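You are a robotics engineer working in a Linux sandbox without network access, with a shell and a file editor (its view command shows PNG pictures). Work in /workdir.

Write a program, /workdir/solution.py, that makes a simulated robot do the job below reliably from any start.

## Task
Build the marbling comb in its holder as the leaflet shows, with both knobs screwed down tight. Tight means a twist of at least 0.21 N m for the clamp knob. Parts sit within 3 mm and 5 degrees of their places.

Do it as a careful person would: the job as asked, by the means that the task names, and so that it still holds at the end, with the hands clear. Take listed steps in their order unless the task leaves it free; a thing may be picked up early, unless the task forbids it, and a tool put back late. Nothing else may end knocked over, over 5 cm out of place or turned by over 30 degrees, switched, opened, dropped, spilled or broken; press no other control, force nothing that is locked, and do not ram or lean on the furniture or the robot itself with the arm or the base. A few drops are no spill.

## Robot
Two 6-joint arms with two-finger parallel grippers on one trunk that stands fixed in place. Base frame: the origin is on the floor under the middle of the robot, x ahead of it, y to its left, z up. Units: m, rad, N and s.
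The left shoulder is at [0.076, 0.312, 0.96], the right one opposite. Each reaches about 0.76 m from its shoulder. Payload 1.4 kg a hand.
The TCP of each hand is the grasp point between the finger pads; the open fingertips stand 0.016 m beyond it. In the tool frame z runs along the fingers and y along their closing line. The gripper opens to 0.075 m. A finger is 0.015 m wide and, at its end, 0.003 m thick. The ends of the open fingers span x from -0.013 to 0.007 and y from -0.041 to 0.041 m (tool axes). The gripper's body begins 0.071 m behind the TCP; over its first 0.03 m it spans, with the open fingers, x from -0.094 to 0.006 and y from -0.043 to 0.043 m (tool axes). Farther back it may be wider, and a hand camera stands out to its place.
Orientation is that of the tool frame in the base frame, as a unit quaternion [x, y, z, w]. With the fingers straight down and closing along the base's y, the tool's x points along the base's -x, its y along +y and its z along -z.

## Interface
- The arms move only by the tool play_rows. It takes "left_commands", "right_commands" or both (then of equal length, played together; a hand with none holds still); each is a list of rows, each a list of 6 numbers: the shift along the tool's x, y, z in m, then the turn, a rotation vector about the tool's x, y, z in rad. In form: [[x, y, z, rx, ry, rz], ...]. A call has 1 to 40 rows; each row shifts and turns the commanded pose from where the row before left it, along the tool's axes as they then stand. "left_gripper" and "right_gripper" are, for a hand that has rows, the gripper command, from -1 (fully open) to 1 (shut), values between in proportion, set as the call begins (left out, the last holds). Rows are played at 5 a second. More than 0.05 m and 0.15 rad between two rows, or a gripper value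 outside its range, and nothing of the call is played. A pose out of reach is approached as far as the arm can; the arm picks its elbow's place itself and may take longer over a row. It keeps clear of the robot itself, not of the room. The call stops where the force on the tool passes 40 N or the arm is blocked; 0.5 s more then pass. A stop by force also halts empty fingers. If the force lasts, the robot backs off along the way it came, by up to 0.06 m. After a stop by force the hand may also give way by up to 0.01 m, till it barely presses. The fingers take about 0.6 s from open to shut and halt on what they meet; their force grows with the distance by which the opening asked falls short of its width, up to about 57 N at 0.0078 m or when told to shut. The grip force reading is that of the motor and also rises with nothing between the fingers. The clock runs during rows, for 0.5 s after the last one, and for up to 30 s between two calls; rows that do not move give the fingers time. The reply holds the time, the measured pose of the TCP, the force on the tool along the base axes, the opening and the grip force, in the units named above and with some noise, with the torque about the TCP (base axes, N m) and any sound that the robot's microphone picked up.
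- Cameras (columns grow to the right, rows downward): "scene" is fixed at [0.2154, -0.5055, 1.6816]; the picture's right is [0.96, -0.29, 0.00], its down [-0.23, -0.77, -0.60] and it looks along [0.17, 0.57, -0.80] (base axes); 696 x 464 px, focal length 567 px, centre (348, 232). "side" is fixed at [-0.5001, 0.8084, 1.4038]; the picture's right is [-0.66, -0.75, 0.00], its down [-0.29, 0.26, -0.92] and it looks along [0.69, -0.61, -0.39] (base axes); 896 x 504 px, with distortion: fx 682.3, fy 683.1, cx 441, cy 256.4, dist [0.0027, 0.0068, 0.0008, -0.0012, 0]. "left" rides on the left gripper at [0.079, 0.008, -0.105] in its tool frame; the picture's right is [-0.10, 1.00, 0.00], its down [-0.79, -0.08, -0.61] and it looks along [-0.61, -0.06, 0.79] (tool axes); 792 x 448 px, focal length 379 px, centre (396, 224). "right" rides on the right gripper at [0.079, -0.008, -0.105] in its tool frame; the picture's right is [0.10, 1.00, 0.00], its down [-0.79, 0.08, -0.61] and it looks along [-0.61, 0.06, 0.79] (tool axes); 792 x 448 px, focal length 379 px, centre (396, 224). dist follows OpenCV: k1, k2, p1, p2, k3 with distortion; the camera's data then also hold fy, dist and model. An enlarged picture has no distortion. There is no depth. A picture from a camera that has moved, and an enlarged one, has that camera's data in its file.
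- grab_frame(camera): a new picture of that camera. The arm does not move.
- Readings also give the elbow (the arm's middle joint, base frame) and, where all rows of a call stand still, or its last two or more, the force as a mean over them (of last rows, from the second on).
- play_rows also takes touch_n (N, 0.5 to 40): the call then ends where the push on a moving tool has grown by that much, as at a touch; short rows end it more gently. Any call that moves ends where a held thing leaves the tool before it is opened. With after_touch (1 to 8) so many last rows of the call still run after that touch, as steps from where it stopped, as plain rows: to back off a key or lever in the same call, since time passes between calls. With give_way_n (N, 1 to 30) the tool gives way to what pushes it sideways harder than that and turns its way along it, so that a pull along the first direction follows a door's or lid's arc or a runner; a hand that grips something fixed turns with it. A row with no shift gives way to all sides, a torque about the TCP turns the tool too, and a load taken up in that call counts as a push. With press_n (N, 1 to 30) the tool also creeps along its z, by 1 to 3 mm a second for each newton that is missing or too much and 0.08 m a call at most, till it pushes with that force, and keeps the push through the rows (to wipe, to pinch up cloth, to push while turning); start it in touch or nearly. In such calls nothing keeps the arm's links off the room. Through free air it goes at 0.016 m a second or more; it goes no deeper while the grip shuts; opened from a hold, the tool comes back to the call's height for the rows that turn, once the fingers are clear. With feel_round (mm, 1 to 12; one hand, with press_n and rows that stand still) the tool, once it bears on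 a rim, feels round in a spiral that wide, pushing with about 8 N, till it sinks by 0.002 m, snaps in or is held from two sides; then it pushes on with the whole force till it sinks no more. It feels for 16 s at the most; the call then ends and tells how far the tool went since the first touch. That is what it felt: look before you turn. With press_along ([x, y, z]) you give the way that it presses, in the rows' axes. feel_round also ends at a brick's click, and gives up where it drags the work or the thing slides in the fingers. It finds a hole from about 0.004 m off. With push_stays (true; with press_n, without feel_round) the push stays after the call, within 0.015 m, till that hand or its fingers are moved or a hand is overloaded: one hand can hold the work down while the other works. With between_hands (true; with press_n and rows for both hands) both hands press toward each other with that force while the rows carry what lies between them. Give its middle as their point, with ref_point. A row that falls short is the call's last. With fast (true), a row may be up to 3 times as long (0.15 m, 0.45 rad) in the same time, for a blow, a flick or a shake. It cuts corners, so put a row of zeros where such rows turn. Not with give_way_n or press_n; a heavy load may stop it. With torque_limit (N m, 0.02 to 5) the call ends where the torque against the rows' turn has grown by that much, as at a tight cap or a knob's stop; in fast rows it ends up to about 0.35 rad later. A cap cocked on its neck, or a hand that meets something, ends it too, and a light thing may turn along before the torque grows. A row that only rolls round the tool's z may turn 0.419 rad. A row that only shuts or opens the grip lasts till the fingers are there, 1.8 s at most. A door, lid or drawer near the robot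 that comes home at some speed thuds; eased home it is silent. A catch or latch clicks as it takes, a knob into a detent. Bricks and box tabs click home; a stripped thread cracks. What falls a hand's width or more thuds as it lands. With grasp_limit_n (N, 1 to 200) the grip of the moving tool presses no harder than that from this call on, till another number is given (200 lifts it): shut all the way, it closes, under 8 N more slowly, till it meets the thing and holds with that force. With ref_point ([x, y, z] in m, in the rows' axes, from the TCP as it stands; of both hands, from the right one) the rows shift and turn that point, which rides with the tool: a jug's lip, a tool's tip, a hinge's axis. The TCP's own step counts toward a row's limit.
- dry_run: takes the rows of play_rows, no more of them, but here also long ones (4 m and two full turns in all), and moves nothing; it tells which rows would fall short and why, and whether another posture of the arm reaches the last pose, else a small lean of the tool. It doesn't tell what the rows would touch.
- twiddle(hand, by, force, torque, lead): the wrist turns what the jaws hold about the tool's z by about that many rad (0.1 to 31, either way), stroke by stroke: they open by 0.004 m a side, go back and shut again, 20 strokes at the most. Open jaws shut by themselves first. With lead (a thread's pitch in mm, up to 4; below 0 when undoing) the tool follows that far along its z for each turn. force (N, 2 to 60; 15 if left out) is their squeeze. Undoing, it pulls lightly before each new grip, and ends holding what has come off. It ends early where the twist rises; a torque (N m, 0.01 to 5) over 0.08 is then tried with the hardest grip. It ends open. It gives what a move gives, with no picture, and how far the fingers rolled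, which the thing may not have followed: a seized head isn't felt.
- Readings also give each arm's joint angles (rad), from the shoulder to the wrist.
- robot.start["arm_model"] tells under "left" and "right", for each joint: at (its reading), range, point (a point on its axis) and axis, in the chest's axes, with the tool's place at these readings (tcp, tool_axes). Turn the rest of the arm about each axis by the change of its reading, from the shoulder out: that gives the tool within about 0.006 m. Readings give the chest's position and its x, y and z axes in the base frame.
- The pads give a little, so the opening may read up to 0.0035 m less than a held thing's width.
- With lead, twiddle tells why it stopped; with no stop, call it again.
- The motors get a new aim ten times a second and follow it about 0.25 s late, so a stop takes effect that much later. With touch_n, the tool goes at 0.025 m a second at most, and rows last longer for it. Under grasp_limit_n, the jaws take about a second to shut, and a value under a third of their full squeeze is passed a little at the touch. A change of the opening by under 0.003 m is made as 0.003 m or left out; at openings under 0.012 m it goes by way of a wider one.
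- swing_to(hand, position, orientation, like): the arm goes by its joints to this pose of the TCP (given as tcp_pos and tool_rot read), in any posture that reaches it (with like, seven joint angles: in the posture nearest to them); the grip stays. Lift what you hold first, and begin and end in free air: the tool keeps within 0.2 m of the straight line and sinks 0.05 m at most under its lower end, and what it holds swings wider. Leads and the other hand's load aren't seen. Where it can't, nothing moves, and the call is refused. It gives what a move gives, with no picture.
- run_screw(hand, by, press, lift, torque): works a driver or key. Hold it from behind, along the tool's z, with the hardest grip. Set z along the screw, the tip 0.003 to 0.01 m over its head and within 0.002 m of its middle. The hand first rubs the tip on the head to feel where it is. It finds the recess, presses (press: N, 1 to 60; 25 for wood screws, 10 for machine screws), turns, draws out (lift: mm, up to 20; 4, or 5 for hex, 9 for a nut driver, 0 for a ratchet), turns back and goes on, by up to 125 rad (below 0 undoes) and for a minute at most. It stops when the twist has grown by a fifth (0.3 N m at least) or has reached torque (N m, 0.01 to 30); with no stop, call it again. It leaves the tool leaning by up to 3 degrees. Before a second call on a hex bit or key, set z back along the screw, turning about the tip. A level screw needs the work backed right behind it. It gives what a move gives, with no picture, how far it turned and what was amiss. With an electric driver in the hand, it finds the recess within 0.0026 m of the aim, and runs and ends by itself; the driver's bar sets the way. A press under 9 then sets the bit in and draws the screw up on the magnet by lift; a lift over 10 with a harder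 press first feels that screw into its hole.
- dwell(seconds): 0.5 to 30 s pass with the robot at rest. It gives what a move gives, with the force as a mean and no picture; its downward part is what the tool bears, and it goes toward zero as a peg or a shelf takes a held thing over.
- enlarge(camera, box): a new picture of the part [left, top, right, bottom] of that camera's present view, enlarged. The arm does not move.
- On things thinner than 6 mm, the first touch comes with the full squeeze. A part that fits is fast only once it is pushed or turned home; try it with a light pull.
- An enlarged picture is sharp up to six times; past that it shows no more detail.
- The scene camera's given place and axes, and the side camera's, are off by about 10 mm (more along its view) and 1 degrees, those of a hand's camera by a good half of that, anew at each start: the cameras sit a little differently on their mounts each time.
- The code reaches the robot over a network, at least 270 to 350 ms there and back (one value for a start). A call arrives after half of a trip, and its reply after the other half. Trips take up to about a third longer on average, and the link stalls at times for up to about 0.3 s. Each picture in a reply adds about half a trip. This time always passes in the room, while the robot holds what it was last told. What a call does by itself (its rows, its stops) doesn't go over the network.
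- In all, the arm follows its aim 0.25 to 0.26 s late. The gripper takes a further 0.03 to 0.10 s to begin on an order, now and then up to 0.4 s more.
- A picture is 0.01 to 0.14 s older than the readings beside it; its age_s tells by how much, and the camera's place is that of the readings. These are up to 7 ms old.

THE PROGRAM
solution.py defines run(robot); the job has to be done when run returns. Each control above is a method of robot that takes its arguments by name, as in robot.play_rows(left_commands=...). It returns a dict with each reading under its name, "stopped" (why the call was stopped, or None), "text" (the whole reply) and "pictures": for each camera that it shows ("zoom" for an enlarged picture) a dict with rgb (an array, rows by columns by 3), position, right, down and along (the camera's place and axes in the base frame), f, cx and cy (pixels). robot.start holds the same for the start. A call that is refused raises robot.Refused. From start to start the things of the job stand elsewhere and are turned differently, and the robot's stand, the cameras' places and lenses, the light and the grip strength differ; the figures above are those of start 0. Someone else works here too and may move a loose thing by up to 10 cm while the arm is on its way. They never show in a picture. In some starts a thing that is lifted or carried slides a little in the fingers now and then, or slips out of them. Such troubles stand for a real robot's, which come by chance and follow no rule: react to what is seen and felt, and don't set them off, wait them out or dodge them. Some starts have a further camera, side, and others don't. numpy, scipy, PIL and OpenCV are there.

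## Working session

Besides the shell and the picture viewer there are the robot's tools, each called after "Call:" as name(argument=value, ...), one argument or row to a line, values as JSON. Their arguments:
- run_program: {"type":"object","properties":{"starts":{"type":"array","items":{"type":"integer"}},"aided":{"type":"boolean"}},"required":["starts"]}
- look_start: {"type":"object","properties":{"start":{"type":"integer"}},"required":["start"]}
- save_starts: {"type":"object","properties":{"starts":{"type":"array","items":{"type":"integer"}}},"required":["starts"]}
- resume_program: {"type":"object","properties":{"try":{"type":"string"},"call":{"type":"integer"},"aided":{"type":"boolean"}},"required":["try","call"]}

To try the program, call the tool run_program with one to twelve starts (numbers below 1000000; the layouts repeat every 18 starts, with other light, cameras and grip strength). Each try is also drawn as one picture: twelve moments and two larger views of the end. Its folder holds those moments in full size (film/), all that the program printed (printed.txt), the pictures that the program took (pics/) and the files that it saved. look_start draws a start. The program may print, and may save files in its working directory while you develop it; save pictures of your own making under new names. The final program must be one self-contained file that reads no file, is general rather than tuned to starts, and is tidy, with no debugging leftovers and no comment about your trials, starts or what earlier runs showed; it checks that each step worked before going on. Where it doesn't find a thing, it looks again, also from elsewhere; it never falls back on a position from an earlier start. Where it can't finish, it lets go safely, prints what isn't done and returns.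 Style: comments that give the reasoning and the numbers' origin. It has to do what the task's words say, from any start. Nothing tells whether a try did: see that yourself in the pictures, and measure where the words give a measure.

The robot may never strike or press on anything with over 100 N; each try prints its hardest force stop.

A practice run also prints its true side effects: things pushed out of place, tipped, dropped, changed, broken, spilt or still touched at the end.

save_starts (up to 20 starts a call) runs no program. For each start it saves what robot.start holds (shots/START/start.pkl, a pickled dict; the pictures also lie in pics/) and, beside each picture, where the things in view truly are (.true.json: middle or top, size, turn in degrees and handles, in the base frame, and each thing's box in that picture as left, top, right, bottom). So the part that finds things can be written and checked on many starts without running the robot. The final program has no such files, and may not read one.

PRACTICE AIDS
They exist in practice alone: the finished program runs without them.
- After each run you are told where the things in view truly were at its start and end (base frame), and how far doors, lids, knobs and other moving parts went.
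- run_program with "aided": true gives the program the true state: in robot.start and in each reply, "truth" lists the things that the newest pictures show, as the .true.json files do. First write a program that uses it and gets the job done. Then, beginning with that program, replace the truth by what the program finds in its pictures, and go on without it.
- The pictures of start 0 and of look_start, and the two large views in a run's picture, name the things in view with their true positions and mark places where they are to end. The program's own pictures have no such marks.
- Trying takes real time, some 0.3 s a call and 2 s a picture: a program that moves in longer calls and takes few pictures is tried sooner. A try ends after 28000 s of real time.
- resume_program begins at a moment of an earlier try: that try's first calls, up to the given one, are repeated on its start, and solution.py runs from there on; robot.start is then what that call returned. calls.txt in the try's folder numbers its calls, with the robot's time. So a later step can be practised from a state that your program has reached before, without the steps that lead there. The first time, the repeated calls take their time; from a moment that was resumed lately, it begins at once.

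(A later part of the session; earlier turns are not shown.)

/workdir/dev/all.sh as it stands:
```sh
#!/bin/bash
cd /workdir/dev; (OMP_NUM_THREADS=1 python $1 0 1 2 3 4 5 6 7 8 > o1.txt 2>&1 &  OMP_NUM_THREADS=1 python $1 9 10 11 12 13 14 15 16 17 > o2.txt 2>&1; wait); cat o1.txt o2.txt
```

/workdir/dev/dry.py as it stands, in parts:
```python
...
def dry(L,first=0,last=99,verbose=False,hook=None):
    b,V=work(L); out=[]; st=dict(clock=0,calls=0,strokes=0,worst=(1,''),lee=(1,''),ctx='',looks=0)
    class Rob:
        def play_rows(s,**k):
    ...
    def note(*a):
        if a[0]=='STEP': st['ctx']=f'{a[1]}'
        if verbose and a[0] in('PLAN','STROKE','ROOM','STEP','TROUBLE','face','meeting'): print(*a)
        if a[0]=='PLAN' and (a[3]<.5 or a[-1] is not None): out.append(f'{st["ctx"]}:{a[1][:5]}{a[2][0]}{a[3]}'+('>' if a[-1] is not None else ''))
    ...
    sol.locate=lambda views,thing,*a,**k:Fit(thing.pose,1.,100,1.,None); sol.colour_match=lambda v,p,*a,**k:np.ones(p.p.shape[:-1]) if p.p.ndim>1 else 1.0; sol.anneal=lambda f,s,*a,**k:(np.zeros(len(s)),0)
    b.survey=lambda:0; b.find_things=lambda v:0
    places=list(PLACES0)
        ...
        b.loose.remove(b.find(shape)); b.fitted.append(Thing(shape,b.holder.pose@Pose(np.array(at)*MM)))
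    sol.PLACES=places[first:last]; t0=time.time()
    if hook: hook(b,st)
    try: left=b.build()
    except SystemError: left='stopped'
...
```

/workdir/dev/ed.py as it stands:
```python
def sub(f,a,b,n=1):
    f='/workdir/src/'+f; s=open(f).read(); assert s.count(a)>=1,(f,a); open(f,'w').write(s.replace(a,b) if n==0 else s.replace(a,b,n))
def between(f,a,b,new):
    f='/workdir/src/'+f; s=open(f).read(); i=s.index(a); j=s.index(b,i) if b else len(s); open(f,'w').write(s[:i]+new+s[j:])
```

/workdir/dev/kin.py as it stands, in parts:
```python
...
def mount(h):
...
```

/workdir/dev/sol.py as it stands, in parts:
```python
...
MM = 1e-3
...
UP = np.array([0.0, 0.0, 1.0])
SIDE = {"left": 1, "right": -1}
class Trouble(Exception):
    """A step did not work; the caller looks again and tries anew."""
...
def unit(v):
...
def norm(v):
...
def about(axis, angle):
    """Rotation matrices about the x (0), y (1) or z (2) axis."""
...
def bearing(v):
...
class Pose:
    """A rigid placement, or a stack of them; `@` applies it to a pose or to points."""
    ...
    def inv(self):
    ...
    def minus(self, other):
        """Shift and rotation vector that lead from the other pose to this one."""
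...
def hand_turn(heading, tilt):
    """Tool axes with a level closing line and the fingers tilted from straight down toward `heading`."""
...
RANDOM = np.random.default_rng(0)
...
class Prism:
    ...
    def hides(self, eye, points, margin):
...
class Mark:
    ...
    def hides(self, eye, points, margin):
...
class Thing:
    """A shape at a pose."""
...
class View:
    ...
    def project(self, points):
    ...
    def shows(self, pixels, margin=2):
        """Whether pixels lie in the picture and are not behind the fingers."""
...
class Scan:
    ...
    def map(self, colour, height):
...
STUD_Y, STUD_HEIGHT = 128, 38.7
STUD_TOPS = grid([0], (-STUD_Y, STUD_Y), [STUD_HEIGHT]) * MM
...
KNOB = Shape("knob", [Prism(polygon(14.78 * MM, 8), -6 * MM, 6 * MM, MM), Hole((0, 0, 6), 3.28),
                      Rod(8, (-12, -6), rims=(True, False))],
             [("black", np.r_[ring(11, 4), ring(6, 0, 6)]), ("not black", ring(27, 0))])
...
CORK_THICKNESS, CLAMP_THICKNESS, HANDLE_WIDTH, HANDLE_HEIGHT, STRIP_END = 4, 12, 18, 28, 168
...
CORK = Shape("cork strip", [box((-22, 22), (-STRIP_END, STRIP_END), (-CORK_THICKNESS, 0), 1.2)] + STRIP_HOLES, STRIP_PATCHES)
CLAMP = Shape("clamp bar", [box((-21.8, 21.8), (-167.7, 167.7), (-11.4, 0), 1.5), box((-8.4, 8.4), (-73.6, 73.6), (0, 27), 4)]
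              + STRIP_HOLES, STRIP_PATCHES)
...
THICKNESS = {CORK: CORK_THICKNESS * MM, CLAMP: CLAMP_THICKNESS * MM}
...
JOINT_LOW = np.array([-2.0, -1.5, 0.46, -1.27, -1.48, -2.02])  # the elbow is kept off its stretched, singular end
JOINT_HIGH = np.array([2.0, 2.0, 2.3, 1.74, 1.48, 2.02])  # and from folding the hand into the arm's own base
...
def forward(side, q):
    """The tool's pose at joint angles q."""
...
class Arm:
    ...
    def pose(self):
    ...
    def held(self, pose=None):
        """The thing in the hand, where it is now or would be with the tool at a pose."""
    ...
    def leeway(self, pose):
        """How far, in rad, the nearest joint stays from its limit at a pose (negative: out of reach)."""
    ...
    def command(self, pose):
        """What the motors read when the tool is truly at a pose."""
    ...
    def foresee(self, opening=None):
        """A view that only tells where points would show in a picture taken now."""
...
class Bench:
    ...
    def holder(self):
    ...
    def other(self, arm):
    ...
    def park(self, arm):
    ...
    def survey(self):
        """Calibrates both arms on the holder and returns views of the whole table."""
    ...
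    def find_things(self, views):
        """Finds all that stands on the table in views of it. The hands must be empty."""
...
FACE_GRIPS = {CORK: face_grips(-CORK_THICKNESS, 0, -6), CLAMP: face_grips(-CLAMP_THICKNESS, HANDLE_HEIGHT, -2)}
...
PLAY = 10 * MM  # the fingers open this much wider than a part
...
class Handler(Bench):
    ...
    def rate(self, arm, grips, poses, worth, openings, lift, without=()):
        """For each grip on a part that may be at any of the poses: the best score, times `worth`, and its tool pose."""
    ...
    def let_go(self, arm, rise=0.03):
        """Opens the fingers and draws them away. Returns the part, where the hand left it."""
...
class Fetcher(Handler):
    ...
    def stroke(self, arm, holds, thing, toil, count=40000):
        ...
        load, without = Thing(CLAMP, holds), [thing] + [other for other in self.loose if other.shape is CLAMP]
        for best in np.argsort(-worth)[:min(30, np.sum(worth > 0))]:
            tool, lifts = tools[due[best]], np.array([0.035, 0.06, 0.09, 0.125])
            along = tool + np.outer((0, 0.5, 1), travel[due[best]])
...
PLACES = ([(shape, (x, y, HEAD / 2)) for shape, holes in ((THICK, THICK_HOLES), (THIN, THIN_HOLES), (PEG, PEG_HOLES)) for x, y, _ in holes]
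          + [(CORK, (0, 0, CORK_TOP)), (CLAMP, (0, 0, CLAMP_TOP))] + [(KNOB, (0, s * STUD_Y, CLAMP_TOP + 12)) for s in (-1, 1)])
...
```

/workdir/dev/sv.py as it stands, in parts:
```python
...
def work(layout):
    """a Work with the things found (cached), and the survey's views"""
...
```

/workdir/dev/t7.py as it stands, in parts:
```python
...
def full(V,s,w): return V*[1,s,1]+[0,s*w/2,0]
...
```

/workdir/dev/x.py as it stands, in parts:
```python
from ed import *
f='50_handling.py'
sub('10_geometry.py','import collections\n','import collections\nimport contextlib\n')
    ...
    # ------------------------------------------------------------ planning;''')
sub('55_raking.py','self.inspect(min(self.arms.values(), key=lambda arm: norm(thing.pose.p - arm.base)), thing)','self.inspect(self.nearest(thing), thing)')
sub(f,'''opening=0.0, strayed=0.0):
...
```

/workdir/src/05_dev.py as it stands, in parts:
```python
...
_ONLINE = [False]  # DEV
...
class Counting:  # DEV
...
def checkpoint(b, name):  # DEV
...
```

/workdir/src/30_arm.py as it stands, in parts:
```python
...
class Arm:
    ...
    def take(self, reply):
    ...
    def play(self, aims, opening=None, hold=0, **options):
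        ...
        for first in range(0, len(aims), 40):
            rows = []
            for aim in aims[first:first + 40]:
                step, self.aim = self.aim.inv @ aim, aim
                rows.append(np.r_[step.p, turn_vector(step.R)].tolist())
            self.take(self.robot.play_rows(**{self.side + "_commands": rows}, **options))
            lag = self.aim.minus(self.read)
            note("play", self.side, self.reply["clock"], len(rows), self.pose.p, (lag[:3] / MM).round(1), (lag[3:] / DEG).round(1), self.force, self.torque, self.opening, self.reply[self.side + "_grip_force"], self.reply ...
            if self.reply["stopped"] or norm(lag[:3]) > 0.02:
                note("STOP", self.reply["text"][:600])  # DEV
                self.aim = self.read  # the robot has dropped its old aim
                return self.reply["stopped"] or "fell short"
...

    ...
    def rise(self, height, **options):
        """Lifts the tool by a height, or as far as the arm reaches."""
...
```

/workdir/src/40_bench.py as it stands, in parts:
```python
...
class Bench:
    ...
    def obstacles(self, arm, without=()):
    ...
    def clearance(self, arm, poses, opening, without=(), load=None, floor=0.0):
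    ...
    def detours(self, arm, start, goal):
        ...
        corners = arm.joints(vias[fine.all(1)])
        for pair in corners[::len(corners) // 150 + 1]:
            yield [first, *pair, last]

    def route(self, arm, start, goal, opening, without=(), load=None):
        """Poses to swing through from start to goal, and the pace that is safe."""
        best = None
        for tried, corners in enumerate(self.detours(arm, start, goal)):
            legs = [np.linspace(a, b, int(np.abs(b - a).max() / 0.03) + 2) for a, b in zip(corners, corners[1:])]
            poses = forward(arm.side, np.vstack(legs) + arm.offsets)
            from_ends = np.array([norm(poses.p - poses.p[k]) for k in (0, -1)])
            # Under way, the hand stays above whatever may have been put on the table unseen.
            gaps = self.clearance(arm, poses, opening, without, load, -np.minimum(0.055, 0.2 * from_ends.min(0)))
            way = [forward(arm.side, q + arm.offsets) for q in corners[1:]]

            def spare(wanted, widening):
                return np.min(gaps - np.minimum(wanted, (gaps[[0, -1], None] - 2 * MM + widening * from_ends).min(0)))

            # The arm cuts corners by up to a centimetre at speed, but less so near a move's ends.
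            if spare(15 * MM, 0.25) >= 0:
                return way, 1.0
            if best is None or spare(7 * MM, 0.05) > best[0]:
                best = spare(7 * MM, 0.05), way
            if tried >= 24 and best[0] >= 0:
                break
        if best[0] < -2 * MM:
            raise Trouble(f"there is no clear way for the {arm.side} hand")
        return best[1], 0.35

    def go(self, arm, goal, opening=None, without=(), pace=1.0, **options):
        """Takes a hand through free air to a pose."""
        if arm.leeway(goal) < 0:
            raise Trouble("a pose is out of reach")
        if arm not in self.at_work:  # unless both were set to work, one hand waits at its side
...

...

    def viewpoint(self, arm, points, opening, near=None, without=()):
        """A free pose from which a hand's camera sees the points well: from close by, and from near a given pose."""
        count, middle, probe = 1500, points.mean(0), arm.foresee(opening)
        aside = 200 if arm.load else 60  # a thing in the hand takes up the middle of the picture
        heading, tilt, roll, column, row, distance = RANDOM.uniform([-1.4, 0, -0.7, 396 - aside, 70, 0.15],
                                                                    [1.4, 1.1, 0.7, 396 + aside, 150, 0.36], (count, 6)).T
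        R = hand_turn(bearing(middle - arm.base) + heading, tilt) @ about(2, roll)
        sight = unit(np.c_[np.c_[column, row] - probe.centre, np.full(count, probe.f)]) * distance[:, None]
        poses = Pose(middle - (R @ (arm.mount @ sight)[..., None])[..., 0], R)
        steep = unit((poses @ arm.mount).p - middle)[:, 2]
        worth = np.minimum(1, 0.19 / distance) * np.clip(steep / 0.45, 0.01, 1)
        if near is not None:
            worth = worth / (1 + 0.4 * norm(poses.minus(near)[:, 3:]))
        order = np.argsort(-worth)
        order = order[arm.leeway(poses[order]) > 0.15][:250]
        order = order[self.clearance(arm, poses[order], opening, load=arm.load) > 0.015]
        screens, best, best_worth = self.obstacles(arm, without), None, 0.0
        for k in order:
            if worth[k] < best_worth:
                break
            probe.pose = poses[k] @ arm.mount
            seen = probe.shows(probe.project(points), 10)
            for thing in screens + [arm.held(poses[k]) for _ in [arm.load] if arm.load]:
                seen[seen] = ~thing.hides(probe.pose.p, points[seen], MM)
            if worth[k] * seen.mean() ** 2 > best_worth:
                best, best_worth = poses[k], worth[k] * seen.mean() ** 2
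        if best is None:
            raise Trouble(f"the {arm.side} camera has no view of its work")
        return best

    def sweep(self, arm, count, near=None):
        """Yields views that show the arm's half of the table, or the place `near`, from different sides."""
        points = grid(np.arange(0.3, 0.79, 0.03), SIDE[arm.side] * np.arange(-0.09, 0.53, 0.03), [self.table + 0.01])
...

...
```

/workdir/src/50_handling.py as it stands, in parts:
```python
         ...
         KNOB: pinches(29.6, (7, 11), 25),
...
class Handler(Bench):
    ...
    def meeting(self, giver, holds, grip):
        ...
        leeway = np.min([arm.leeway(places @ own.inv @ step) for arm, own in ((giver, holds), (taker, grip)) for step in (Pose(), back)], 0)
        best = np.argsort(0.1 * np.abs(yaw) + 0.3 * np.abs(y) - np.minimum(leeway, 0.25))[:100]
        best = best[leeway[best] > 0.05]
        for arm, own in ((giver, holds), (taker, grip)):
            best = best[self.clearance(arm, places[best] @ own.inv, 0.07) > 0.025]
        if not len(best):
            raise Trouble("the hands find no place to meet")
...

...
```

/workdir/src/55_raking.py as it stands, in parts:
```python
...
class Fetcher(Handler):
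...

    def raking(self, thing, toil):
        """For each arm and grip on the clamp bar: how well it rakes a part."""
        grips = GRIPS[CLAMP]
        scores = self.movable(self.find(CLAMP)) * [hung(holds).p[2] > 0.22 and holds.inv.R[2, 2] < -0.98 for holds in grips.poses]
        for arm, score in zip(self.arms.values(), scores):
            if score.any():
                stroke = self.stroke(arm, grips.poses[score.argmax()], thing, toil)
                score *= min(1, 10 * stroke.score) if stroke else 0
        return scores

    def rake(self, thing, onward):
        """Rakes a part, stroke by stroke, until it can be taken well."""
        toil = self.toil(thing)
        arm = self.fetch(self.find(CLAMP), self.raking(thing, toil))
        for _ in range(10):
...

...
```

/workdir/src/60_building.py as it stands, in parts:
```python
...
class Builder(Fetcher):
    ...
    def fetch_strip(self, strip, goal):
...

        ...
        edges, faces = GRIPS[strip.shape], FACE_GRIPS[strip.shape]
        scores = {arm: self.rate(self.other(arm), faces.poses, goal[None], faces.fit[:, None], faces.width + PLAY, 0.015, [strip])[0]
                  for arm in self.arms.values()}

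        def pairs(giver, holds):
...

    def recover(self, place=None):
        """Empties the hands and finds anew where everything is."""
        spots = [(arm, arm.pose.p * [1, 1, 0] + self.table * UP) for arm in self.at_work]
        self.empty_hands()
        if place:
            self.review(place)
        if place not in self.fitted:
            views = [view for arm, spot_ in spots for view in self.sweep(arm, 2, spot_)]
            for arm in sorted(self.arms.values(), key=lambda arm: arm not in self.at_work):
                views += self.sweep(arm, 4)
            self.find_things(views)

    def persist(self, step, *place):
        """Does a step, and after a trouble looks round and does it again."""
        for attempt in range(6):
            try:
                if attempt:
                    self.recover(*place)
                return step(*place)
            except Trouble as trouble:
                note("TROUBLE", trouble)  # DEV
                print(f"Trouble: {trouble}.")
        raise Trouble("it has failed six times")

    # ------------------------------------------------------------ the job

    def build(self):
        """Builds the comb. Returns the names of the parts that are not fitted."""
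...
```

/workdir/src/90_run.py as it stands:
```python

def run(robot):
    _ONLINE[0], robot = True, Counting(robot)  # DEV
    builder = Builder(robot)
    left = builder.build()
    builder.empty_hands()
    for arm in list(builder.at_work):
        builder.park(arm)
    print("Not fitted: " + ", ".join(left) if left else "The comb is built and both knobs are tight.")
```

```bash
cd /workdir/dev; cat > p1.py <<'E'
from ed import *
between('40_bench.py','    def route(self','    def go(self','''    def route(self, arm, start, goal, opening, without=(), load=None):
        """Poses to swing through from start to goal, and the pace that is safe."""
        detours, best, most = self.detours(arm, start, goal), None, -1.0
        for tried in range(400):
            corners = np.array(next(detours, best))
            if tried > 100 and len(best) > 2:  # bend the best way so far
                corners = best.copy()
                corners[1:-1] = RANDOM.normal(best[1:-1], 0.05).clip(JOINT_LOW, JOINT_HIGH)
            legs = [np.linspace(a, b, int(np.abs(b - a).max() / 0.03) + 2) for a, b in zip(corners, corners[1:])]
            poses = forward(arm.side, np.vstack(legs) + arm.offsets)
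            from_ends = np.array([norm(poses.p - poses.p[k]) for k in (0, -1)])
            # Under way, the hand stays above whatever may have been put on the table unseen.
            gaps = self.clearance(arm, poses, opening, without, load, -np.minimum(0.055, 0.2 * from_ends.min(0)))

            def spare(wanted, widening):
                return np.min(gaps - np.minimum(wanted, (gaps[[0, -1], None] - 2 * MM + widening * from_ends).min(0)))

            # The arm cuts corners by up to a centimetre at speed, but less so near a move's ends.
            if spare(15 * MM, 0.25) >= 0:
                return forward(arm.side, corners[1:] + arm.offsets), 1.0
            if spare(7 * MM, 0.05) > most:
                best, most = corners, spare(7 * MM, 0.05)
            if tried >= 24 and most >= 0:
                break
        if most < -2 * MM:
            raise Trouble(f"there is no clear way for the {arm.side} hand")
        return forward(arm.side, best[1:] + arm.offsets), 0.35

''')
sub('40_bench.py','for pair in corners[::len(corners) // 150 + 1]:','for pair in corners[::len(corners) // 75 + 1]:')
between('40_bench.py','    def viewpoint(self','    def sweep(self','''    def viewpoint(self, arm, points, opening, near=None, without=()):
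        """A free pose from which a hand's camera sees the points well: from close by, and from near a given pose."""
        count, middle, probe = 4000, points.mean(0), arm.foresee(opening)
        aside = 260 if arm.load else 60  # a thing in the hand takes up the middle of the picture
        heading, tilt, roll, column, row, distance = RANDOM.uniform([-1.4, -0.2, -0.7, 396 - aside, 50, 0.15],
                                                                    [1.4, 1.1, 0.7, 396 + aside, 150, 0.5], (count, 6)).T
        R = hand_turn(bearing(middle - arm.base) + heading, tilt) @ about(2, roll)
        sight = unit(np.c_[np.c_[column, row] - probe.centre, np.full(count, probe.f)]) * distance[:, None]
        poses = Pose(middle - (R @ (arm.mount @ sight)[..., None])[..., 0], R)
        steep = unit((poses @ arm.mount).p - middle)[:, 2]
        worth = np.minimum(1, 0.19 / distance) * np.clip(steep / 0.45, 0.01, 1)
        if near is not None:
            worth = worth / (1 + 0.4 * norm(poses.minus(near)[:, 3:]))
        order = np.argsort(-worth)
        order = order[arm.leeway(poses[order]) > 0.15]
        order = order[self.clearance(arm, poses[order], opening, load=arm.load) > 0.015]
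        screens, best, best_worth = self.obstacles(arm, without), None, 0.0
        for k in order:
            if worth[k] < best_worth:
                break
            probe.pose = poses[k] @ arm.mount
            seen = probe.shows(probe.project(points), 10)
            for thing in screens + [arm.held(poses[k]) for _ in [arm.load] if arm.load]:
                seen[seen] = ~thing.hides(probe.pose.p, points[seen], MM)
            if worth[k] * seen.mean() ** 2 > best_worth:
                best, best_worth = poses[k], worth[k] * seen.mean() ** 2
        note("viewpoint", arm.side, len(order), round(best_worth, 2))  # DEV
        if best is None:
            raise Trouble(f"the {arm.side} camera has no view of its work")
        return best

''')
sub('50_handling.py','''        for arm, own in ((giver, holds), (taker, grip)):
            best = best[self.clearance(arm, places[best] @ own.inv, 0.07) > 0.025]
''','''        for (arm, own), step in itertools.product(((giver, holds), (taker, grip)), (Pose(), back)):
            best = best[self.clearance(arm, places[best] @ own.inv @ step, 0.07) > 0.025]
''')
sub('50_handling.py','np.argsort(0.1 * np.abs(yaw) + 0.3 * np.abs(y) - np.minimum(leeway, 0.25))[:100]','np.argsort(0.1 * np.abs(yaw) + 0.3 * np.abs(y) - 0.5 * x - np.minimum(leeway, 0.25))[:200]')
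between('55_raking.py','    def raking(self','    def rake(self','''    def raking(self, thing, toil):
        """For each arm and grip on the clamp bar: how well it rakes a part. The longer the bar hangs, the better."""
        grips, scores, worths = GRIPS[CLAMP], self.movable(self.find(CLAMP)), {}
        for arm, score in zip(self.arms.values(), scores):
            for k in np.flatnonzero(score):
                tool = hung(grips.poses[k])
                kind = arm, round(tool.p[2] / 0.02), round(tool.R[2, 2], 1)
                if kind not in worths:
                    stroke = tool.p[2] > 0.16 and self.stroke(arm, grips.poses[k], thing, toil, 15000)
                    worths[kind] = min(1, 10 * stroke.score) * (tool.p[2] / 0.23) ** 2 if stroke else 0
                score[k] *= worths[kind]
        return scores

''')
E
python p1.py; cd ..; python build.py lib; cd dev; sed -i "s/if verbose and a\[0\] in('PLAN',/if verbose and a[0] in('viewpoint','PLAN',/" dry.py; (VV=1 STOP=1 F=13 OMP_NUM_THREADS=1 python dry.py 1 9 6 > o1.txt 2>&1 & VV=1 STOP=1 F=13 OMP_NUM_THREADS=1 python dry.py 14 16 > o2.txt 2>&1; wait); cat o1.txt o2.txt | grep -v tighten.\]\ [45]$ | cut -c1-250
```

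```text
STEP 0 guide peg 0.0 0.0
viewpoint right 1732 0.94
PLAN guide peg right 0.7 [-11.9215  -0.       3.7588] [  -0. -107.   -0.] None
STEP 1 guide peg 0.0 26.800000000000004
viewpoint left 1781 0.98
PLAN guide peg left 0.71 [-10.  -0.  -0.] [  0. -90.   0.] [0.3938 0.3864 0.7558]
viewpoint left 1625 0.84
PLAN guide peg left 0.82 [-9.216  -0.      8.4449] [  -0. -132.   -0.] None
STEP 2 cork strip 77.8 31.100000000000005
viewpoint left 611 1.0
viewpoint left 1607 0.61
PLAN clamp bar left 0.59 [ -0.  -40.   19.3] [-127. -127.    0.] None
STROKE left 0.099 [161. 323.  12.] [-108.    9.    0.] -11 0.035
viewpoint left 367 0.49
viewpoint left 994 0.92
PLAN knob left 0.74 [-4.9497 -0.      4.9497] [  -0. -135.   -0.] None
viewpoint left 1430 0.52
PLAN cork strip left 0.83 [-0.  80.   6.8] [ 127. -127.   -0.] None
face [-6. -0. -2.] 10 1.0 0.97
meeting [0.3721 0.2327 0.9027] 0 0.23
viewpoint left 694 0.48
STEP 3 clamp bar 213.49999999999986 208.59999999999988
viewpoint left 1588 0.59
PLAN clamp bar left 0.37 [-0.  40.  19.3] [-127. -127.    0.] None
face [ -2. -30.   8.] 0 1.0 0.43
meeting [0.4006 0.2089 0.9044] -1 0.14
GAP -4.3 ['fetch_strip', 'hand_over'] 3
viewpoint left 653 0.22
GAP -2.9 ['persist', 'lay'] 3
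GAP -2.4 ['persist', 'lay'] 3
STEP 4 knob 285.7 280.99999999999994
viewpoint right 1546 0.94
PLAN knob right 0.88 [-5.1609 -0.      4.7291] [  -0. -132.   -0.] None
ROOM right 55 -23 70
STEP 5 knob 285.7 351.0000000000001
viewpoint left 1556 0.96
PLAN knob left 1.0 [-4.9497 -0.      4.9497] [  -0. -135.   -0.] None
ROOM left 45 -58 38
1 ok 418s 164c 45v cpu48 1:guidel0.71> ~l0.099 3:clampl0.37 T55:93 T45:96 GAP (-0.0043, ['fetch_strip', 'hand_over'], '3') LEE (0.14, ['fetch_strip', 'hand_over'], '3')
STEP 0 guide peg 0.0 0.0
viewpoint right 1533 0.77
PLAN guide peg right 0.81 [-9.5756 -0.      8.0348] [  -0. -130.   -0.] None
STEP 1 guide peg 0.0 29.6
viewpoint left 512 0.99
viewpoint left 1384 0.62
PLAN clamp bar left 0.59 [  0.     -40.2976  19.5885] [-122. -122.   11.] None
STROKE left 0.1 [157. 309.   7.] [-94. -38.   0.] 21 0.035
viewpoint left 378 0.43
STROKE left 0.092 [101. 263.   7.] [-124.   -1.    0.] 8 0.035
viewpoint left 665 0.39
viewpoint left 1297 0.94
PLAN guide peg left 0.4 [ 9.5756 -0.      8.0348] [  0. 130.   0.] [0.4753 0.4393 0.7542]
viewpoint left 1753 0.83
PLAN guide peg left 0.81 [-9.216  -0.      8.4449] [  -0. -132.   -0.] None
STEP 2 cork strip 162.59999999999994 34.1
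viewpoint right 723 1.0
viewpoint right 1358 0.61
PLAN clamp bar right 0.33 [ 0.      0.4052 20.4294] [ 116. -116.  -21.] None
STROKE right 0.068 [ 140. -259.   10.] [-66. -50.   0.] 36 0.035
viewpoint right 613 0.61
viewpoint right 931 0.95
PLAN knob right 0.77 [-4.9497 -0.      4.9497] [  -0. -135.   -0.] None
viewpoint left 999 0.92
PLAN knob left 0.92 [-5.3623 -0.      4.4995] [  -0. -130.   -0.] None
viewpoint left 1312 0.54
PLAN cork strip left 0.81 [-0.  80.   6.8] [-127. -127.    0.] None
face [-6. -0. -2.] 10 1.0 0.97
meeting [0.3901 0.1938 0.9071] 5 0.17
viewpoint left 658 0.47
STEP 3 clamp bar 324.9999999999999 319.6999999999998
viewpoint right 1363 0.61
PLAN clamp bar right 0.37 [  0.     -39.7024  19.5885] [ 122. -122.  -11.] None
face [-2. 30.  8.] 0 1.0 0.43
meeting [ 0.3789 -0.1773  0.9032] -10 0.24
GAP -4.5 ['fetch_strip', 'hand_over'] 3
GAP -1.7 ['fetch_strip', 'hand_over'] 3
viewpoint right 437 0.36
GAP -3.0 ['persist', 'lay'] 3
GAP -1.8 ['persist', 'lay'] 3
STEP 4 knob 384.99999999999994 390.3
viewpoint right 1312 0.97
PLAN knob right 1.0 [-4.9497 -0.      4.9497] [  -0. -135.   -0.] None
ROOM right 60 -24 69
STEP 5 knob 395.6 458.90000000000015
viewpoint left 1342 0.92
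PLAN knob left 1.0 [-4.9497 -0.      4.9497] [  -0. -135.   -0.] None
ROOM left 45 -56 37
9 ok 526s 203c 50v cpu78 ~l0.1 ~l0.092 1:guidel0.4> 2:clampr0.33 ~r0.068 3:clampr0.37 T60:93 T45:93 GAP (-0.0045, ['fetch_strip', 'hand_over'], '3') LEE (0.03, ['hand_over', 'go'], '2')
STEP 0 guide peg 0.0 0.0
viewpoint right 965 0.93
viewpoint right 1474 0.6
PLAN clamp bar right 0.49 [ 0.     20.2976 19.5885] [ 122. -122.  -11.] None
STROKE right 0.083 [  90. -305.    7.] [-101.  -53.    0.] 18 0.035
viewpoint right 710 0.53
viewpoint right 1358 0.94
PLAN guide peg right 0.64 [-11.5485  -0.      -4.7835] [  0. -68.   0.] [ 0.4663 -0.3806  0.7563]
viewpoint right 1873 0.83
PLAN guide peg right 0.82 [-9.216  -0.      8.4449] [  -0. -132.   -0.] None
STEP 1 guide peg 0.0 99.39999999999999
viewpoint right 1116 0.95
PLAN guide peg right 0.21 [-11.5485  -0.      -4.7835] [  0. -68.   0.] [ 0.4608 -0.3901  0.7563]
viewpoint right 1922 0.96
PLAN guide peg right 0.51 [-11.9215  -0.       3.7588] [  -0. -107.   -0.] None
STEP 2 cork strip 0.0 150.29999999999995
viewpoint right 736 0.61
viewpoint right 1491 0.59
PLAN clamp bar right 0.26 [-0.  -0.  19.3] [ 127. -127.   -0.] None
STROKE right 0.034 [ 60. -70.  12.] [  3. -55.   0.] 77 0.09
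viewpoint right 351 0.27
STROKE right 0.013 [ 57. -93.  12.] [  5. -68.   0.] 77 0.09
viewpoint right 356 0.33
STROKE right 0.003 [  61. -126.   13.] [  1. -66.   0.] 72 0.09
viewpoint right 412 0.47
STROKE right 0.153 [  83. -167.   12.] [-62. -93.   0.] 49 0.035
viewpoint right 576 0.51
viewpoint right 1184 0.96
PLAN knob right 0.78 [-3.5    -0.      6.0622] [  -0. -150.   -0.] None
viewpoint left 1229 0.56
PLAN cork strip left 0.76 [-0.     42.4538  7.7502] [-110. -110.   30.] None
face [ -6. -30.  -2.] 10 -1.0 0.87
meeting [0.521  0.1425 0.9038] 8 0.24
GAP -4.9 ['fetch_strip', 'hand_over'] 2
viewpoint left 511 0.66
STEP 3 clamp bar 340.20000000000005 335.1
viewpoint left 1470 0.6
PLAN clamp bar left 0.37 [-0.  40.  19.3] [-127. -127.    0.] None
face [ -2. -30.   8.] 0 -1.0 0.42
meeting [0.3649 0.2457 0.9005] 18 0.26
GAP -4.4 ['fetch_strip', 'hand_over'] 3
GAP -1.7 ['fetch_strip', 'hand_over'] 3
viewpoint left 473 0.19
GAP -2.9 ['persist', 'lay'] 3
GAP -2.2 ['persist', 'lay'] 3
STEP 4 knob 411.2000000000001 406.30000000000007
viewpoint right 1354 0.95
PLAN knob right 1.0 [-4.9497 -0.      4.9497] [  -0. -135.   -0.] None
ROOM right 45 -30 63
STEP 5 knob 411.2000000000001 474.5000000000002
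viewpoint left 1855 0.97
PLAN knob left 0.96 [-4.4995 -0.      5.3623] [  -0. -140.   -0.] None
ROOM left 45 -64 29
6 ok 542s 215c 52v cpu96 0:clampr0.49 ~r0.083 0:guider0.64> 1:guider0.21> 2:clampr0.26 ~r0.034 ~r0.013 ~r0.003 ~r0.153 3:clampl0.37 T45:93 T45:93 GAP (-0.0049, ['fetch_strip', 'hand_over'], '2') LEE (0.0, ['hand_over', 'go'], '2')
STEP 0 guide peg 0.0 0.0
viewpoint right 581 0.69
viewpoint right 1482 0.61
PLAN clamp bar right 0.27 [ 0.     40.2976 19.5885] [ 122. -122.  -11.] None
STROKE right 0.066 [ 81. -18.   7.] [  -8. -123.    0.] 66 0.035
viewpoint right 365 0.28
STROKE right 0.03 [  80. -110.    7.] [ -9. -63.   0.] 64 0.09
viewpoint right 376 0.36
STROKE right 0.012 [  81. -146.    7.] [-13. -54.   0.] 61 0.09
viewpoint right 407 0.45
STROKE right 0.023 [  82. -165.    7.] [-24. -61.   0.] 52 0.09
viewpoint right 447 0.42
STROKE right 0.026 [  77. -224.    7.] [-37.   8.   0.] -27 0.09
viewpoint right 496 0.48
STROKE right 0.005 [  65. -215.    7.] [-45.  -7.   0.] -1 0.09
viewpoint right 533 0.55
STROKE right 0.006 [  48. -220.    7.] [-82.  -7.   0.] -5 0.09
viewpoint right 740 0.51
viewpoint right 1377 0.81
PLAN guide peg right 0.34 [ 9.5756 -0.      8.0348] [  0. 130.   0.] [ 0.5469 -0.4276  0.7571]
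viewpoint right 1651 0.82
PLAN guide peg right 0.81 [-10.2394  -0.       7.1697] [  -0. -125.   -0.] None
STEP 1 guide peg 0.0 224.1999999999999
viewpoint left 1330 0.99
PLAN guide peg left 0.42 [ 9.5756 -0.      8.0348] [  0. 130.   0.] [0.5221 0.3212 0.7571]
viewpoint left 1893 0.79
PLAN guide peg left 0.81 [-9.5756 -0.      8.0348] [  -0. -130.   -0.] None
STEP 2 cork strip 278.1999999999999 227.8999999999999
viewpoint right 1009 0.98
PLAN knob right 0.84 [-4.2613 -0.      5.5535] [  -0. -142.   -0.] None
viewpoint left 660 0.69
viewpoint right 1538 0.61
PLAN clamp bar right 0.3 [-0.  40.  19.3] [ 127. -127.   -0.] None
STROKE right 0.038 [43. 68. 13.] [21. 49.  0.] 49 0.09
viewpoint right 115 0.31
STROKE right 0.05 [71. 84. 11.] [  0. 115.   0.] 73 0.06
viewpoint right 61 0.19
STROKE right 0.006 [ 66. 180.  10.] [ 7. 38.  0.] 60 0.06
viewpoint right 46 0.32
viewpoint left 891 0.93
PLAN knob left 0.45 [-8.1101 -0.      7.4315] [  -0. -132.   -0.] None
viewpoint right 1413 0.55
PLAN cork strip right 0.83 [ -0.  -80.    6.8] [-127. -127.    0.] None
face [-6.  0. -2.] -10 -1.0 0.97
meeting [ 0.4273 -0.2084  0.9049] 0 0.17
viewpoint right 708 0.38
STEP 3 clamp bar 470.29999999999984 475.1999999999999
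viewpoint left 1358 0.62
PLAN clamp bar left 0.37 [ 0.     39.7024 19.5885] [-122. -122.   11.] None
face [ -2. -30.   8.] 0 -1.0 0.43
meeting [0.4032 0.131  0.9032] 3 0.26
GAP -2.8 ['fetch_strip', 'hand_over'] 3
GAP -0.3 ['fetch_strip', 'hand_over'] 3
viewpoint left 453 0.03
GAP -3.0 ['persist', 'lay'] 3
GAP -2.1 ['persist', 'lay'] 3
STEP 4 knob 537.3000000000001 532.6
viewpoint right 1601 0.94
PLAN knob right 1.0 [-4.7291 -0.      5.1609] [  -0. -138.   -0.] None
ROOM right 45 -35 58
STEP 5 knob 537.3000000000001 603.4000000000004
viewpoint left 1349 0.96
PLAN knob left 0.99 [-4.9497 -0.      4.9497] [  -0. -135.   -0.] None
ROOM left 55 -69 24
14 ok 668s 264c 58v cpu118 0:clampr0.27 ~r0.066 ~r0.03 ~r0.012 ~r0.023 ~r0.026 ~r0.005 ~r0.006 0:guider0.34> 1:guidel0.42> 2:clampr0.3 ~r0.038 ~r0.05 ~r0.006 2:knobl0.45 3:clampl0.37 T45:93 T55:93 GAP (-0.003, ['persist', 'lay'], '3') LEE (0.07, ['fe
STEP 0 guide peg 0.0 0.0
viewpoint right 1384 0.93
PLAN guide peg right 0.41 [-10.8253  -0.      -6.25  ] [  0. -60.   0.] [ 0.4495 -0.2001  0.7556]
viewpoint right 1929 0.86
PLAN guide peg right 0.81 [-10.2394  -0.       7.1697] [  -0. -125.   -0.] None
STEP 1 guide peg 0.0 49.300000000000004
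viewpoint left 1445 0.86
PLAN guide peg left 0.65 [-9.5756 -0.      8.0348] [  -0. -130.   -0.] None
STEP 2 cork strip 81.0 53.400000000000006
viewpoint right 381 0.68
viewpoint right 1470 0.6
PLAN clamp bar right 0.35 [ 0.     20.2976 19.5885] [ 122. -122.  -11.] None
viewpoint right 422 0.71
TROUBLE a knob is out of reach
16 stopped 115s 50c 14v cpu71 0:guider0.41> 2:clampr0.35 !!2 a knob is out of reach bring_knobs_near/fetch GAP (0.0025, ['descend', 'settle'], '2') LEE (0.25, ['inspect', 'go'], '2')
```

```bash
cd /workdir/dev; cat > p1.py <<'E'
from ed import *
sub('55_raking.py','''        for best in np.argsort(-worth)[:min(30, np.sum(worth > 0))]:
''','''        order = np.argsort(-worth)[:min(500, np.sum(worth > 0))]
        for share in (0, 1):
            order = order[self.clearance(arm, tools[due[order]] + share * travel[due[order]], HANDLE_WIDTH * MM, without) > 3 * MM]
        for best in order[:30]:
''')
E
python p1.py; cd ..; python build.py lib; cd dev; cat > t41.py <<'E'
from sv import *
import sol
for L in map(int,sys.argv[1:]):
    b,V=work(L); out=[]
    for shape,at in PLACES[:15]:
        b.loose.remove(b.find(shape)); b.fitted.append(Thing(shape,b.holder.pose@Pose(np.array(at)*MM)))
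    for shape in (CORK,CLAMP):
      strip=b.find(shape); b.loose.remove(strip)
      bar, over = b.holder.pose, Pose((STUD_HEIGHT * MM + THICKNESS[shape]) * UP); faces=FACE_GRIPS[shape]; out.append(shape.name[:4])
      for h,arm in b.arms.items():
        sc=b.rate(arm,faces.poses,(bar@over+-7*MM*UP)[None],faces.fit[:,None],faces.width+PLAY,0.015)[0]
        for roll in (1,-1):
            s=sc*(faces.poses.inv.R[:,2,1]*roll>0)*(np.abs(faces.poses.inv.p[:,1]-SIDE[h]*.03)<.01 if shape is CLAMP else 1); k=s.argmax()
            if s[k]==0: out.append(f'{h[0]}{roll:+d}:-'); continue
            arm.load=strip.at(faces.poses[k]); arm.read=arm.command(bar@over@arm.load.pose.inv+10*MM*UP); b.at_work=set(b.arms.values())
            points = bar @ (STUD_TOPS[:, None] + np.array([(-4, 0, -15), (0, 0, 23), (-22, 40, 23), (22, -40, 23)]) * MM).reshape(-1, 3)
            w=[]; sol.note=lambda *a:w.append(a[-1])
            try: v=b.viewpoint(b.other(arm),points,0.0); cam=(bar.inv@(v@b.other(arm).mount.p)/MM).round()
            except Trouble: cam=None
            out.append(f'{h[0]}{roll:+d}:{s[k]:.2f},{w[-1]:.2f}'); arm.load=None
    print(L,*out,flush=True)
E
./all.sh t41.py
```

```text
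0 cork l+1:0.96,0.62 l-1:0.76,0.73 r+1:- r-1:- clam l+1:0.84,0.22 l-1:0.67,0.18 r+1:- r-1:-
1 cork l+1:0.97,0.55 l-1:0.82,0.32 r+1:- r-1:- clam l+1:0.88,0.39 l-1:0.74,0.06 r+1:- r-1:-
2 cork l+1:0.95,0.82 l-1:0.95,0.67 r+1:- r-1:- clam l+1:0.86,0.67 l-1:0.86,0.07 r+1:- r-1:-
3 cork l+1:0.96,0.58 l-1:0.81,0.49 r+1:- r-1:- clam l+1:0.86,0.43 l-1:0.73,0.13 r+1:- r-1:-
4 cork l+1:0.95,0.73 l-1:0.86,0.76 r+1:- r-1:- clam l+1:0.86,0.68 l-1:0.77,0.33 r+1:- r-1:-
5 cork l+1:0.94,0.57 l-1:0.76,0.83 r+1:- r-1:- clam l+1:0.85,0.20 l-1:0.52,0.01 r+1:- r-1:-
6 cork l+1:0.96,0.67 l-1:0.93,0.50 r+1:- r-1:- clam l+1:0.87,0.40 l-1:0.79,0.20 r+1:- r-1:-
7 cork l+1:0.92,0.52 l-1:0.63,0.49 r+1:- r-1:- clam l+1:0.83,0.49 l-1:0.51,0.11 r+1:- r-1:-
8 cork l+1:0.92,0.52 l-1:0.65,0.49 r+1:- r-1:- clam l+1:0.78,0.04 l-1:0.41,0.11 r+1:- r-1:-
9 cork l+1:0.98,0.52 l-1:0.90,0.43 r+1:- r-1:- clam l+1:0.88,0.30 l-1:0.81,0.08 r+1:- r-1:-
10 cork l+1:0.92,0.46 l-1:0.98,0.34 r+1:- r-1:- clam l+1:0.86,0.01 l-1:0.88,0.01 r+1:- r-1:-
11 cork l+1:0.95,0.65 l-1:0.90,0.70 r+1:- r-1:- clam l+1:0.86,0.04 l-1:0.82,0.01 r+1:- r-1:-
12 cork l+1:0.91,0.51 l-1:0.98,0.33 r+1:- r-1:- clam l+1:0.86,0.01 l-1:0.88,0.25 r+1:- r-1:-
13 cork l+1:0.96,0.66 l-1:0.97,0.43 r+1:- r-1:- clam l+1:0.87,0.14 l-1:0.88,0.01 r+1:- r-1:-
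14 cork l+1:0.96,0.67 l-1:0.97,0.49 r+1:- r-1:- clam l+1:0.87,0.49 l-1:0.88,0.02 r+1:- r-1:-
15 cork l+1:0.97,0.67 l-1:0.97,0.52 r+1:- r-1:- clam l+1:0.88,0.04 l-1:0.85,0.18 r+1:- r-1:-
16 cork l+1:0.98,0.59 l-1:0.95,0.42 r+1:- r-1:- clam l+1:0.88,0.37 l-1:0.86,0.15 r+1:- r-1:-
17 cork l+1:0.97,0.61 l-1:0.93,0.54 r+1:- r-1:- clam l+1:0.88,0.09 l-1:0.80,0.15 r+1:- r-1:-
```

```bash
cd /workdir/dev; sed -i 's/(0, 0, 23), (-22, 40, 23), (22, -40, 23)/(0, 0, 25), (-22, 40, 25), (22, -40, 25)/' t41.py ../src/60_building.py; sed -i "s/; arm.load=None/; arm.load=None; b.at_work=set()/" t41.py; sed -i "s/for shape in (CORK,CLAMP):/for shape in (CLAMP,):/" t41.py; cd ..; python build.py lib; dev/all.sh t41.py
```

```text
0 clam l+1:0.84,0.47 l-1:0.67,0.20 r+1:0.31,0.22 r-1:0.81,0.63
1 clam l+1:0.88,0.39 l-1:0.74,0.15 r+1:0.88,0.23 r-1:0.87,0.48
2 clam l+1:0.86,0.69 l-1:0.86,0.26 r+1:0.19,0.17 r-1:0.68,0.55
3 clam l+1:0.86,0.37 l-1:0.73,0.19 r+1:0.84,0.24 r-1:0.87,0.45
4 clam l+1:0.86,0.63 l-1:0.77,0.21 r+1:0.19,0.20 r-1:0.69,0.68
5 clam l+1:0.85,0.64 l-1:0.52,0.25 r+1:0.36,0.27 r-1:0.76,0.61
6 clam l+1:0.87,0.40 l-1:0.79,0.19 r+1:0.82,0.21 r-1:0.87,0.50
7 clam l+1:0.83,0.52 l-1:0.51,0.23 r+1:0.56,0.30 r-1:0.85,0.78
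8 clam l+1:0.78,0.52 l-1:0.41,0.20 r+1:0.87,0.22 r-1:0.86,0.58
9 clam l+1:0.88,0.32 l-1:0.81,0.15 r+1:0.88,0.25 r-1:0.87,0.54
10 clam l+1:0.86,0.32 l-1:0.88,0.25 r+1:0.88,0.18 r-1:0.88,0.30
11 clam l+1:0.86,0.69 l-1:0.82,0.32 r+1:0.48,0.22 r-1:0.83,0.54
12 clam l+1:0.86,0.39 l-1:0.88,0.24 r+1:0.82,0.17 r-1:0.88,0.32
13 clam l+1:0.87,0.46 l-1:0.88,0.24 r+1:0.75,0.18 r-1:0.88,0.41
14 clam l+1:0.87,0.57 l-1:0.88,0.24 r+1:0.75,0.22 r-1:0.88,0.48
15 clam l+1:0.88,0.45 l-1:0.85,0.23 r+1:0.78,0.26 r-1:0.87,0.52
16 clam l+1:0.88,0.37 l-1:0.86,0.19 r+1:0.84,0.23 r-1:0.87,0.41
17 clam l+1:0.88,0.40 l-1:0.80,0.14 r+1:0.81,0.20 r-1:0.88,0.47
```

```bash
cd /workdir/dev; cat > p1.py <<'E'
from ed import *
sub('60_building.py','''        scores = {arm: self.rate(self.other(arm), faces.poses, goal[None], faces.fit[:, None], faces.width + PLAY, 0.015, [strip])[0]
                  for arm in self.arms.values()}
''','''        scores = {}
        for giver in self.arms.values():  # the taker's camera must point away from the giver, not to block its view
            fit = faces.fit * (SIDE[giver.side] * faces.poses.R[:, 1, 2] < 0)
            scores[giver] = self.rate(self.other(giver), faces.poses, goal[None], fit[:, None], faces.width + PLAY, 0.015, [strip])[0]
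''')
between('60_building.py','    def recover(self','    # ------------------------------------------------------------ the job','''    def recover(self, place=None):
        """Empties the hands and finds anew where everything is."""
        spots = [(arm, arm.pose.p * [1, 1, 0] + self.table * UP) for arm in self.at_work]
        self.empty_hands()
        if place:
            self.review(place)
        if self.leaflet and place not in self.fitted:
            views = [view for arm, spot_ in spots for view in self.sweep(arm, 2, spot_)]
            for arm in sorted(self.arms.values(), key=lambda arm: arm not in self.at_work):
                views += self.sweep(arm, 4)
            self.find_things(views)

    def persist(self, step, *place):
        """Does a step, and after a trouble looks round and does it again. Returns whether it has worked."""
        for attempt in range(6):
            try:
                if attempt:
                    self.recover(*place)
                step(*place)
                return True
            except (Trouble, ValueError) as trouble:  # the latter from a fit or a plan that has nothing to go by
                note("TROUBLE", trouble, "/".join(f"{f.name}:{f.lineno}" for f in __import__("traceback").extract_tb(trouble.__traceback__)))  # DEV
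                print(f"Trouble: {trouble}.")
        return False

''')
s=open('/workdir/src/60_building.py').read()
s=s[:s.index('    def build(self):')]+'''    def get_ready(self):
        if not self.leaflet:
            self.find_things(self.survey())

    def build(self):
        """Builds the comb. Returns the names of the parts that are not fitted."""
        ready = self.persist(self.get_ready)
        checkpoint(self, "survey")  # DEV
        for done, (shape, at) in enumerate(PLACES):
            if done < FIRST[0]: continue  # DEV
            note("STEP", done, shape.name, max(arm.reply["clock"] for arm in self.arms.values()), round(_time.process_time()))  # DEV
            step = self.screw_on if shape is KNOB else self.lay if shape in THICKNESS else self.insert
            if ready and shape is CORK:
                self.persist(self.bring_knobs_near)
                checkpoint(self, "near")  # DEV
            if not (ready and self.persist(step, Thing(shape, self.holder.pose @ Pose(np.array(at) * MM)))):
                note("GIVEN UP", done); print("GIVEN UP", done); self.persist(self.recover)  # DEV
                if shape not in THICKNESS: continue  # DEV
                return [shape.name for shape, _ in PLACES[done:]]
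            checkpoint(self, f"done{done}")  # DEV
        return []

    def withdraw(self):
        """Leaves both hands empty and clear of the work."""
        for _ in range(3):
            with contextlib.suppress(Trouble, ValueError):
                self.empty_hands()
                for arm in list(self.at_work):
                    self.park(arm)
                return
        for arm in self.at_work:
            if arm.load:  # with no place found for it, it is lowered till it rests
                arm.rise(self.table - arm.pose.p[2], touch_n=6)
                self.let_go(arm, 0.06)
'''
open('/workdir/src/60_building.py','w').write(s)
open('/workdir/src/90_run.py','w').write('''

def run(robot):
    _ONLINE[0], robot = True, Counting(robot)  # DEV
    builder = Builder(robot)
    left = builder.build()
    builder.withdraw()
    note("END", left, max(arm.reply["clock"] for arm in builder.arms.values()), round(_time.process_time()))  # DEV
    print("Not fitted: " + ", ".join(left) if left else "The comb is built and both knobs are tight.")
''')
sub('30_arm.py','''            self.take(self.robot.play_rows(**{self.side + "_commands": rows}, **options))
''','''            try:
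                self.take(self.robot.play_rows(**{self.side + "_commands": rows}, **options))
            except self.robot.Refused as refusal:
                self.aim = before
                raise Trouble(f"the robot refuses a move: {refusal}") from refusal
''')
sub('30_arm.py','''            rows = []
''','''            rows, before = [], self.aim
''')
s=open('/workdir/src/05_dev.py').read()
open('/workdir/src/05_dev.py','w').write(s+'FIRST = [0]  # DEV\n')
E
python p1.py; cd ..; python build.py lib; cd dev; sed -i "s/    class Rob:/    class Rob:\n        class Refused(Exception): pass/; s/b.survey=lambda:0; b.find_things=lambda v:0/b.survey=lambda:0; b.find_things=lambda v:0; sol.FIRST[0]=first/; s/sol.PLACES=places\[first:last\]/sol.PLACES=places[:last]/" dry.py; sed -i "s/try: left=b.build()/try: left=b.build(); b.withdraw()/" dry.py; F=0 ./all.sh dry.py > /tmp/dry_all.txt 2>&1; cat /tmp/dry_all.txt
```

```text
Still running in the background as job /tmp/bash_jobs.1000/3d4becc8591e (pid 7561).
```

```bash
cat /tmp/dry_all.txt | sed 's/guide/g/g; s/clamp/c/g; s/thick/K/g; s/thin /n/g' | cut -c1-420
```

```text
0 ok 750s 307c 108v cpu61 14:cl0.18 ~l0.012 16:cr0.33 T45:137 T50:136 GAP (-0.0044, ['fetch_strip', 'hand_over'], '15') LEE (-0.07, ['empty_hands', 'rise'], '18')
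1 ok 751s 324c 110v cpu61 14:gl0.71> ~l0.099 16:cl0.36 T55:93 T45:96 GAP (-0.0044, ['fetch_strip', 'hand_over'], '16') LEE (0.0, ['park', 'go'], '15')
2 ok 781s 327c 110v cpu72 ~r0.092 13:gr0.56> 14:gr0.55> 16:cr0.36 T45:139 T45:96 GAP (-0.0044, ['fetch_strip', 'hand_over'], '16') LEE (0.18, ['hand_over', 'go'], '15')
3 ok 830s 350c 112v cpu67 13:gr0.67> 14:gl0.62> ~l0.102 16:cl0.37 T50:93 T45:96 GAP (-0.0044, ['fetch_strip', 'hand_over'], '16') LEE (0.17, ['hand_over', 'go'], '15')
4 ok 680s 287c 105v cpu37 16:cr0.36 T45:139 T45:99 GAP (-0.0044, ['fetch_strip', 'hand_over'], '16') LEE (0.0, ['hand_over', 'go'], '15')
5 ok 738s 309c 107v cpu41 13:gr0.65> 14:gl0.64> 16:cr0.36 T50:139 T50:137 GAP (-0.0044, ['fetch_strip', 'hand_over'], '15') LEE (-0.08, ['empty_hands', 'rise'], '18')
6 ok 914s 380c 117v cpu116 13:cr0.47 ~r0.086 13:gr0.66> 14:gr0.21> 15:cr0.27 ~r0.03 ~r0.063 ~r0.045 ~r0.081 16:cl0.37 T45:93 T45:93 GAP (-0.0049, ['fetch_strip', 'hand_over'], '15') LEE (-0.01, ['empty_hands', 'rise'], '18')
7 ok 764s 314c 107v cpu35 16:cl0.36 T55:136 T45:137 GAP (-0.0046, ['fetch_strip', 'hand_over'], '15') LEE (-0.06, ['empty_hands', 'rise'], '18')
8 ok 820s 349c 112v cpu108 13:cl0.45> 13:cr0.46 ~r0.09 13:gr0.39> 14:gl0.66> 16:cl0.36 T45:96 T45:137 GAP (-0.0044, ['fetch_strip', 'hand_over'], '16') LEE (-0.02, ['empty_hands', 'rise'], '18')
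9 ok 868s 361c 114v cpu85 ~l0.103 14:gl0.3> 15:cr0.27 ~r0.073 16:cr0.37 T60:93 T45:93 GAP (-0.0045, ['fetch_strip', 'hand_over'], '16') LEE (0.04, ['empty_hands', 'rise'], '18')
10 ok 798s 348c 112v cpu61 13:gr0.65> 14:gl0.67> ~r0.103 16:cl0.3 T55:93 T75:93 GAP (-0.003, ['persist', 'lay'], '16') LEE (0.17, ['inspect', 'go'], '15')
11 ok 886s 366c 115v cpu200 13:gr0.6> ~r0.102 ~r0.079 ~r0.07 15:knobr0.34 16:cr0.36 T45:136 T45:96 GAP (-0.0044, ['fetch_strip', 'hand_over'], '16') LEE (0.12, ['hand_over', 'go'], '15')
12 ok 791s 344c 110v cpu33 14:gl0.66> 16:cr0.35> 16:cl0.36 T55:93 18:knobl0.68> T80:93 GAP (-0.0074, ['fetch_strip', 'hand_over'], '16') LEE (0.0, ['hand_over', 'go'], '15')
13 ok 843s 353c 113v cpu86 14:gl0.44> 15:cr0.37 ~r0.063 ~r0.06 ~r0.095 16:cr0.36 T45:96 T60:93 GAP (-0.0044, ['fetch_strip', 'hand_over'], '16') LEE (-0.0, ['inspect', 'go'], '15')
14 ok 1159s 481c 139v cpu159 13:cr0.22 ~r0.032 ~r0.031 ~r0.023 ~r0.031 ~r0.029 ~r0.01 13:gr0.65> 14:gl0.42> 15:cr0.35 ~r0.003 ~r0.04 ~r0.013 ~r0.0 !!15 a knob is out of reach bring_knobs_near/fetch 15:cr0.09> 15:cl0.1 ~l0.036 ~l0.073 16:cl0.37 T45:93 T55:93 GAP (-0.0044, ['fetch_strip', 'hand_over'], '16') LEE (0.01, ['descend', 'go'], '13')
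15 ok 685s 286c 105v cpu32 16:cl0.37 T45:93 T50:93 GAP (-0.0044, ['fetch_strip', 'hand_over'], '16') LEE (0.11, ['persist', 'lay'], '15')
16 ok 864s 366c 114v cpu140 13:gr0.41> 15:cr0.44> 15:cr0.45 ~r0.079 ~r0.074 ~r0.096 16:cr0.37 T45:93 T45:93 GAP (-0.0044, ['fetch_strip', 'hand_over'], '16') LEE (-0.04, ['empty_hands', 'rise'], '18')
17 ok 781s 338c 111v cpu56 13:gr0.65> ~r0.096 16:cl0.37 T45:93 T45:93 GAP (-0.0064, ['fetch_strip', 'hand_over'], '15') LEE (0.05, ['empty_hands', 'rise'], '18')
```

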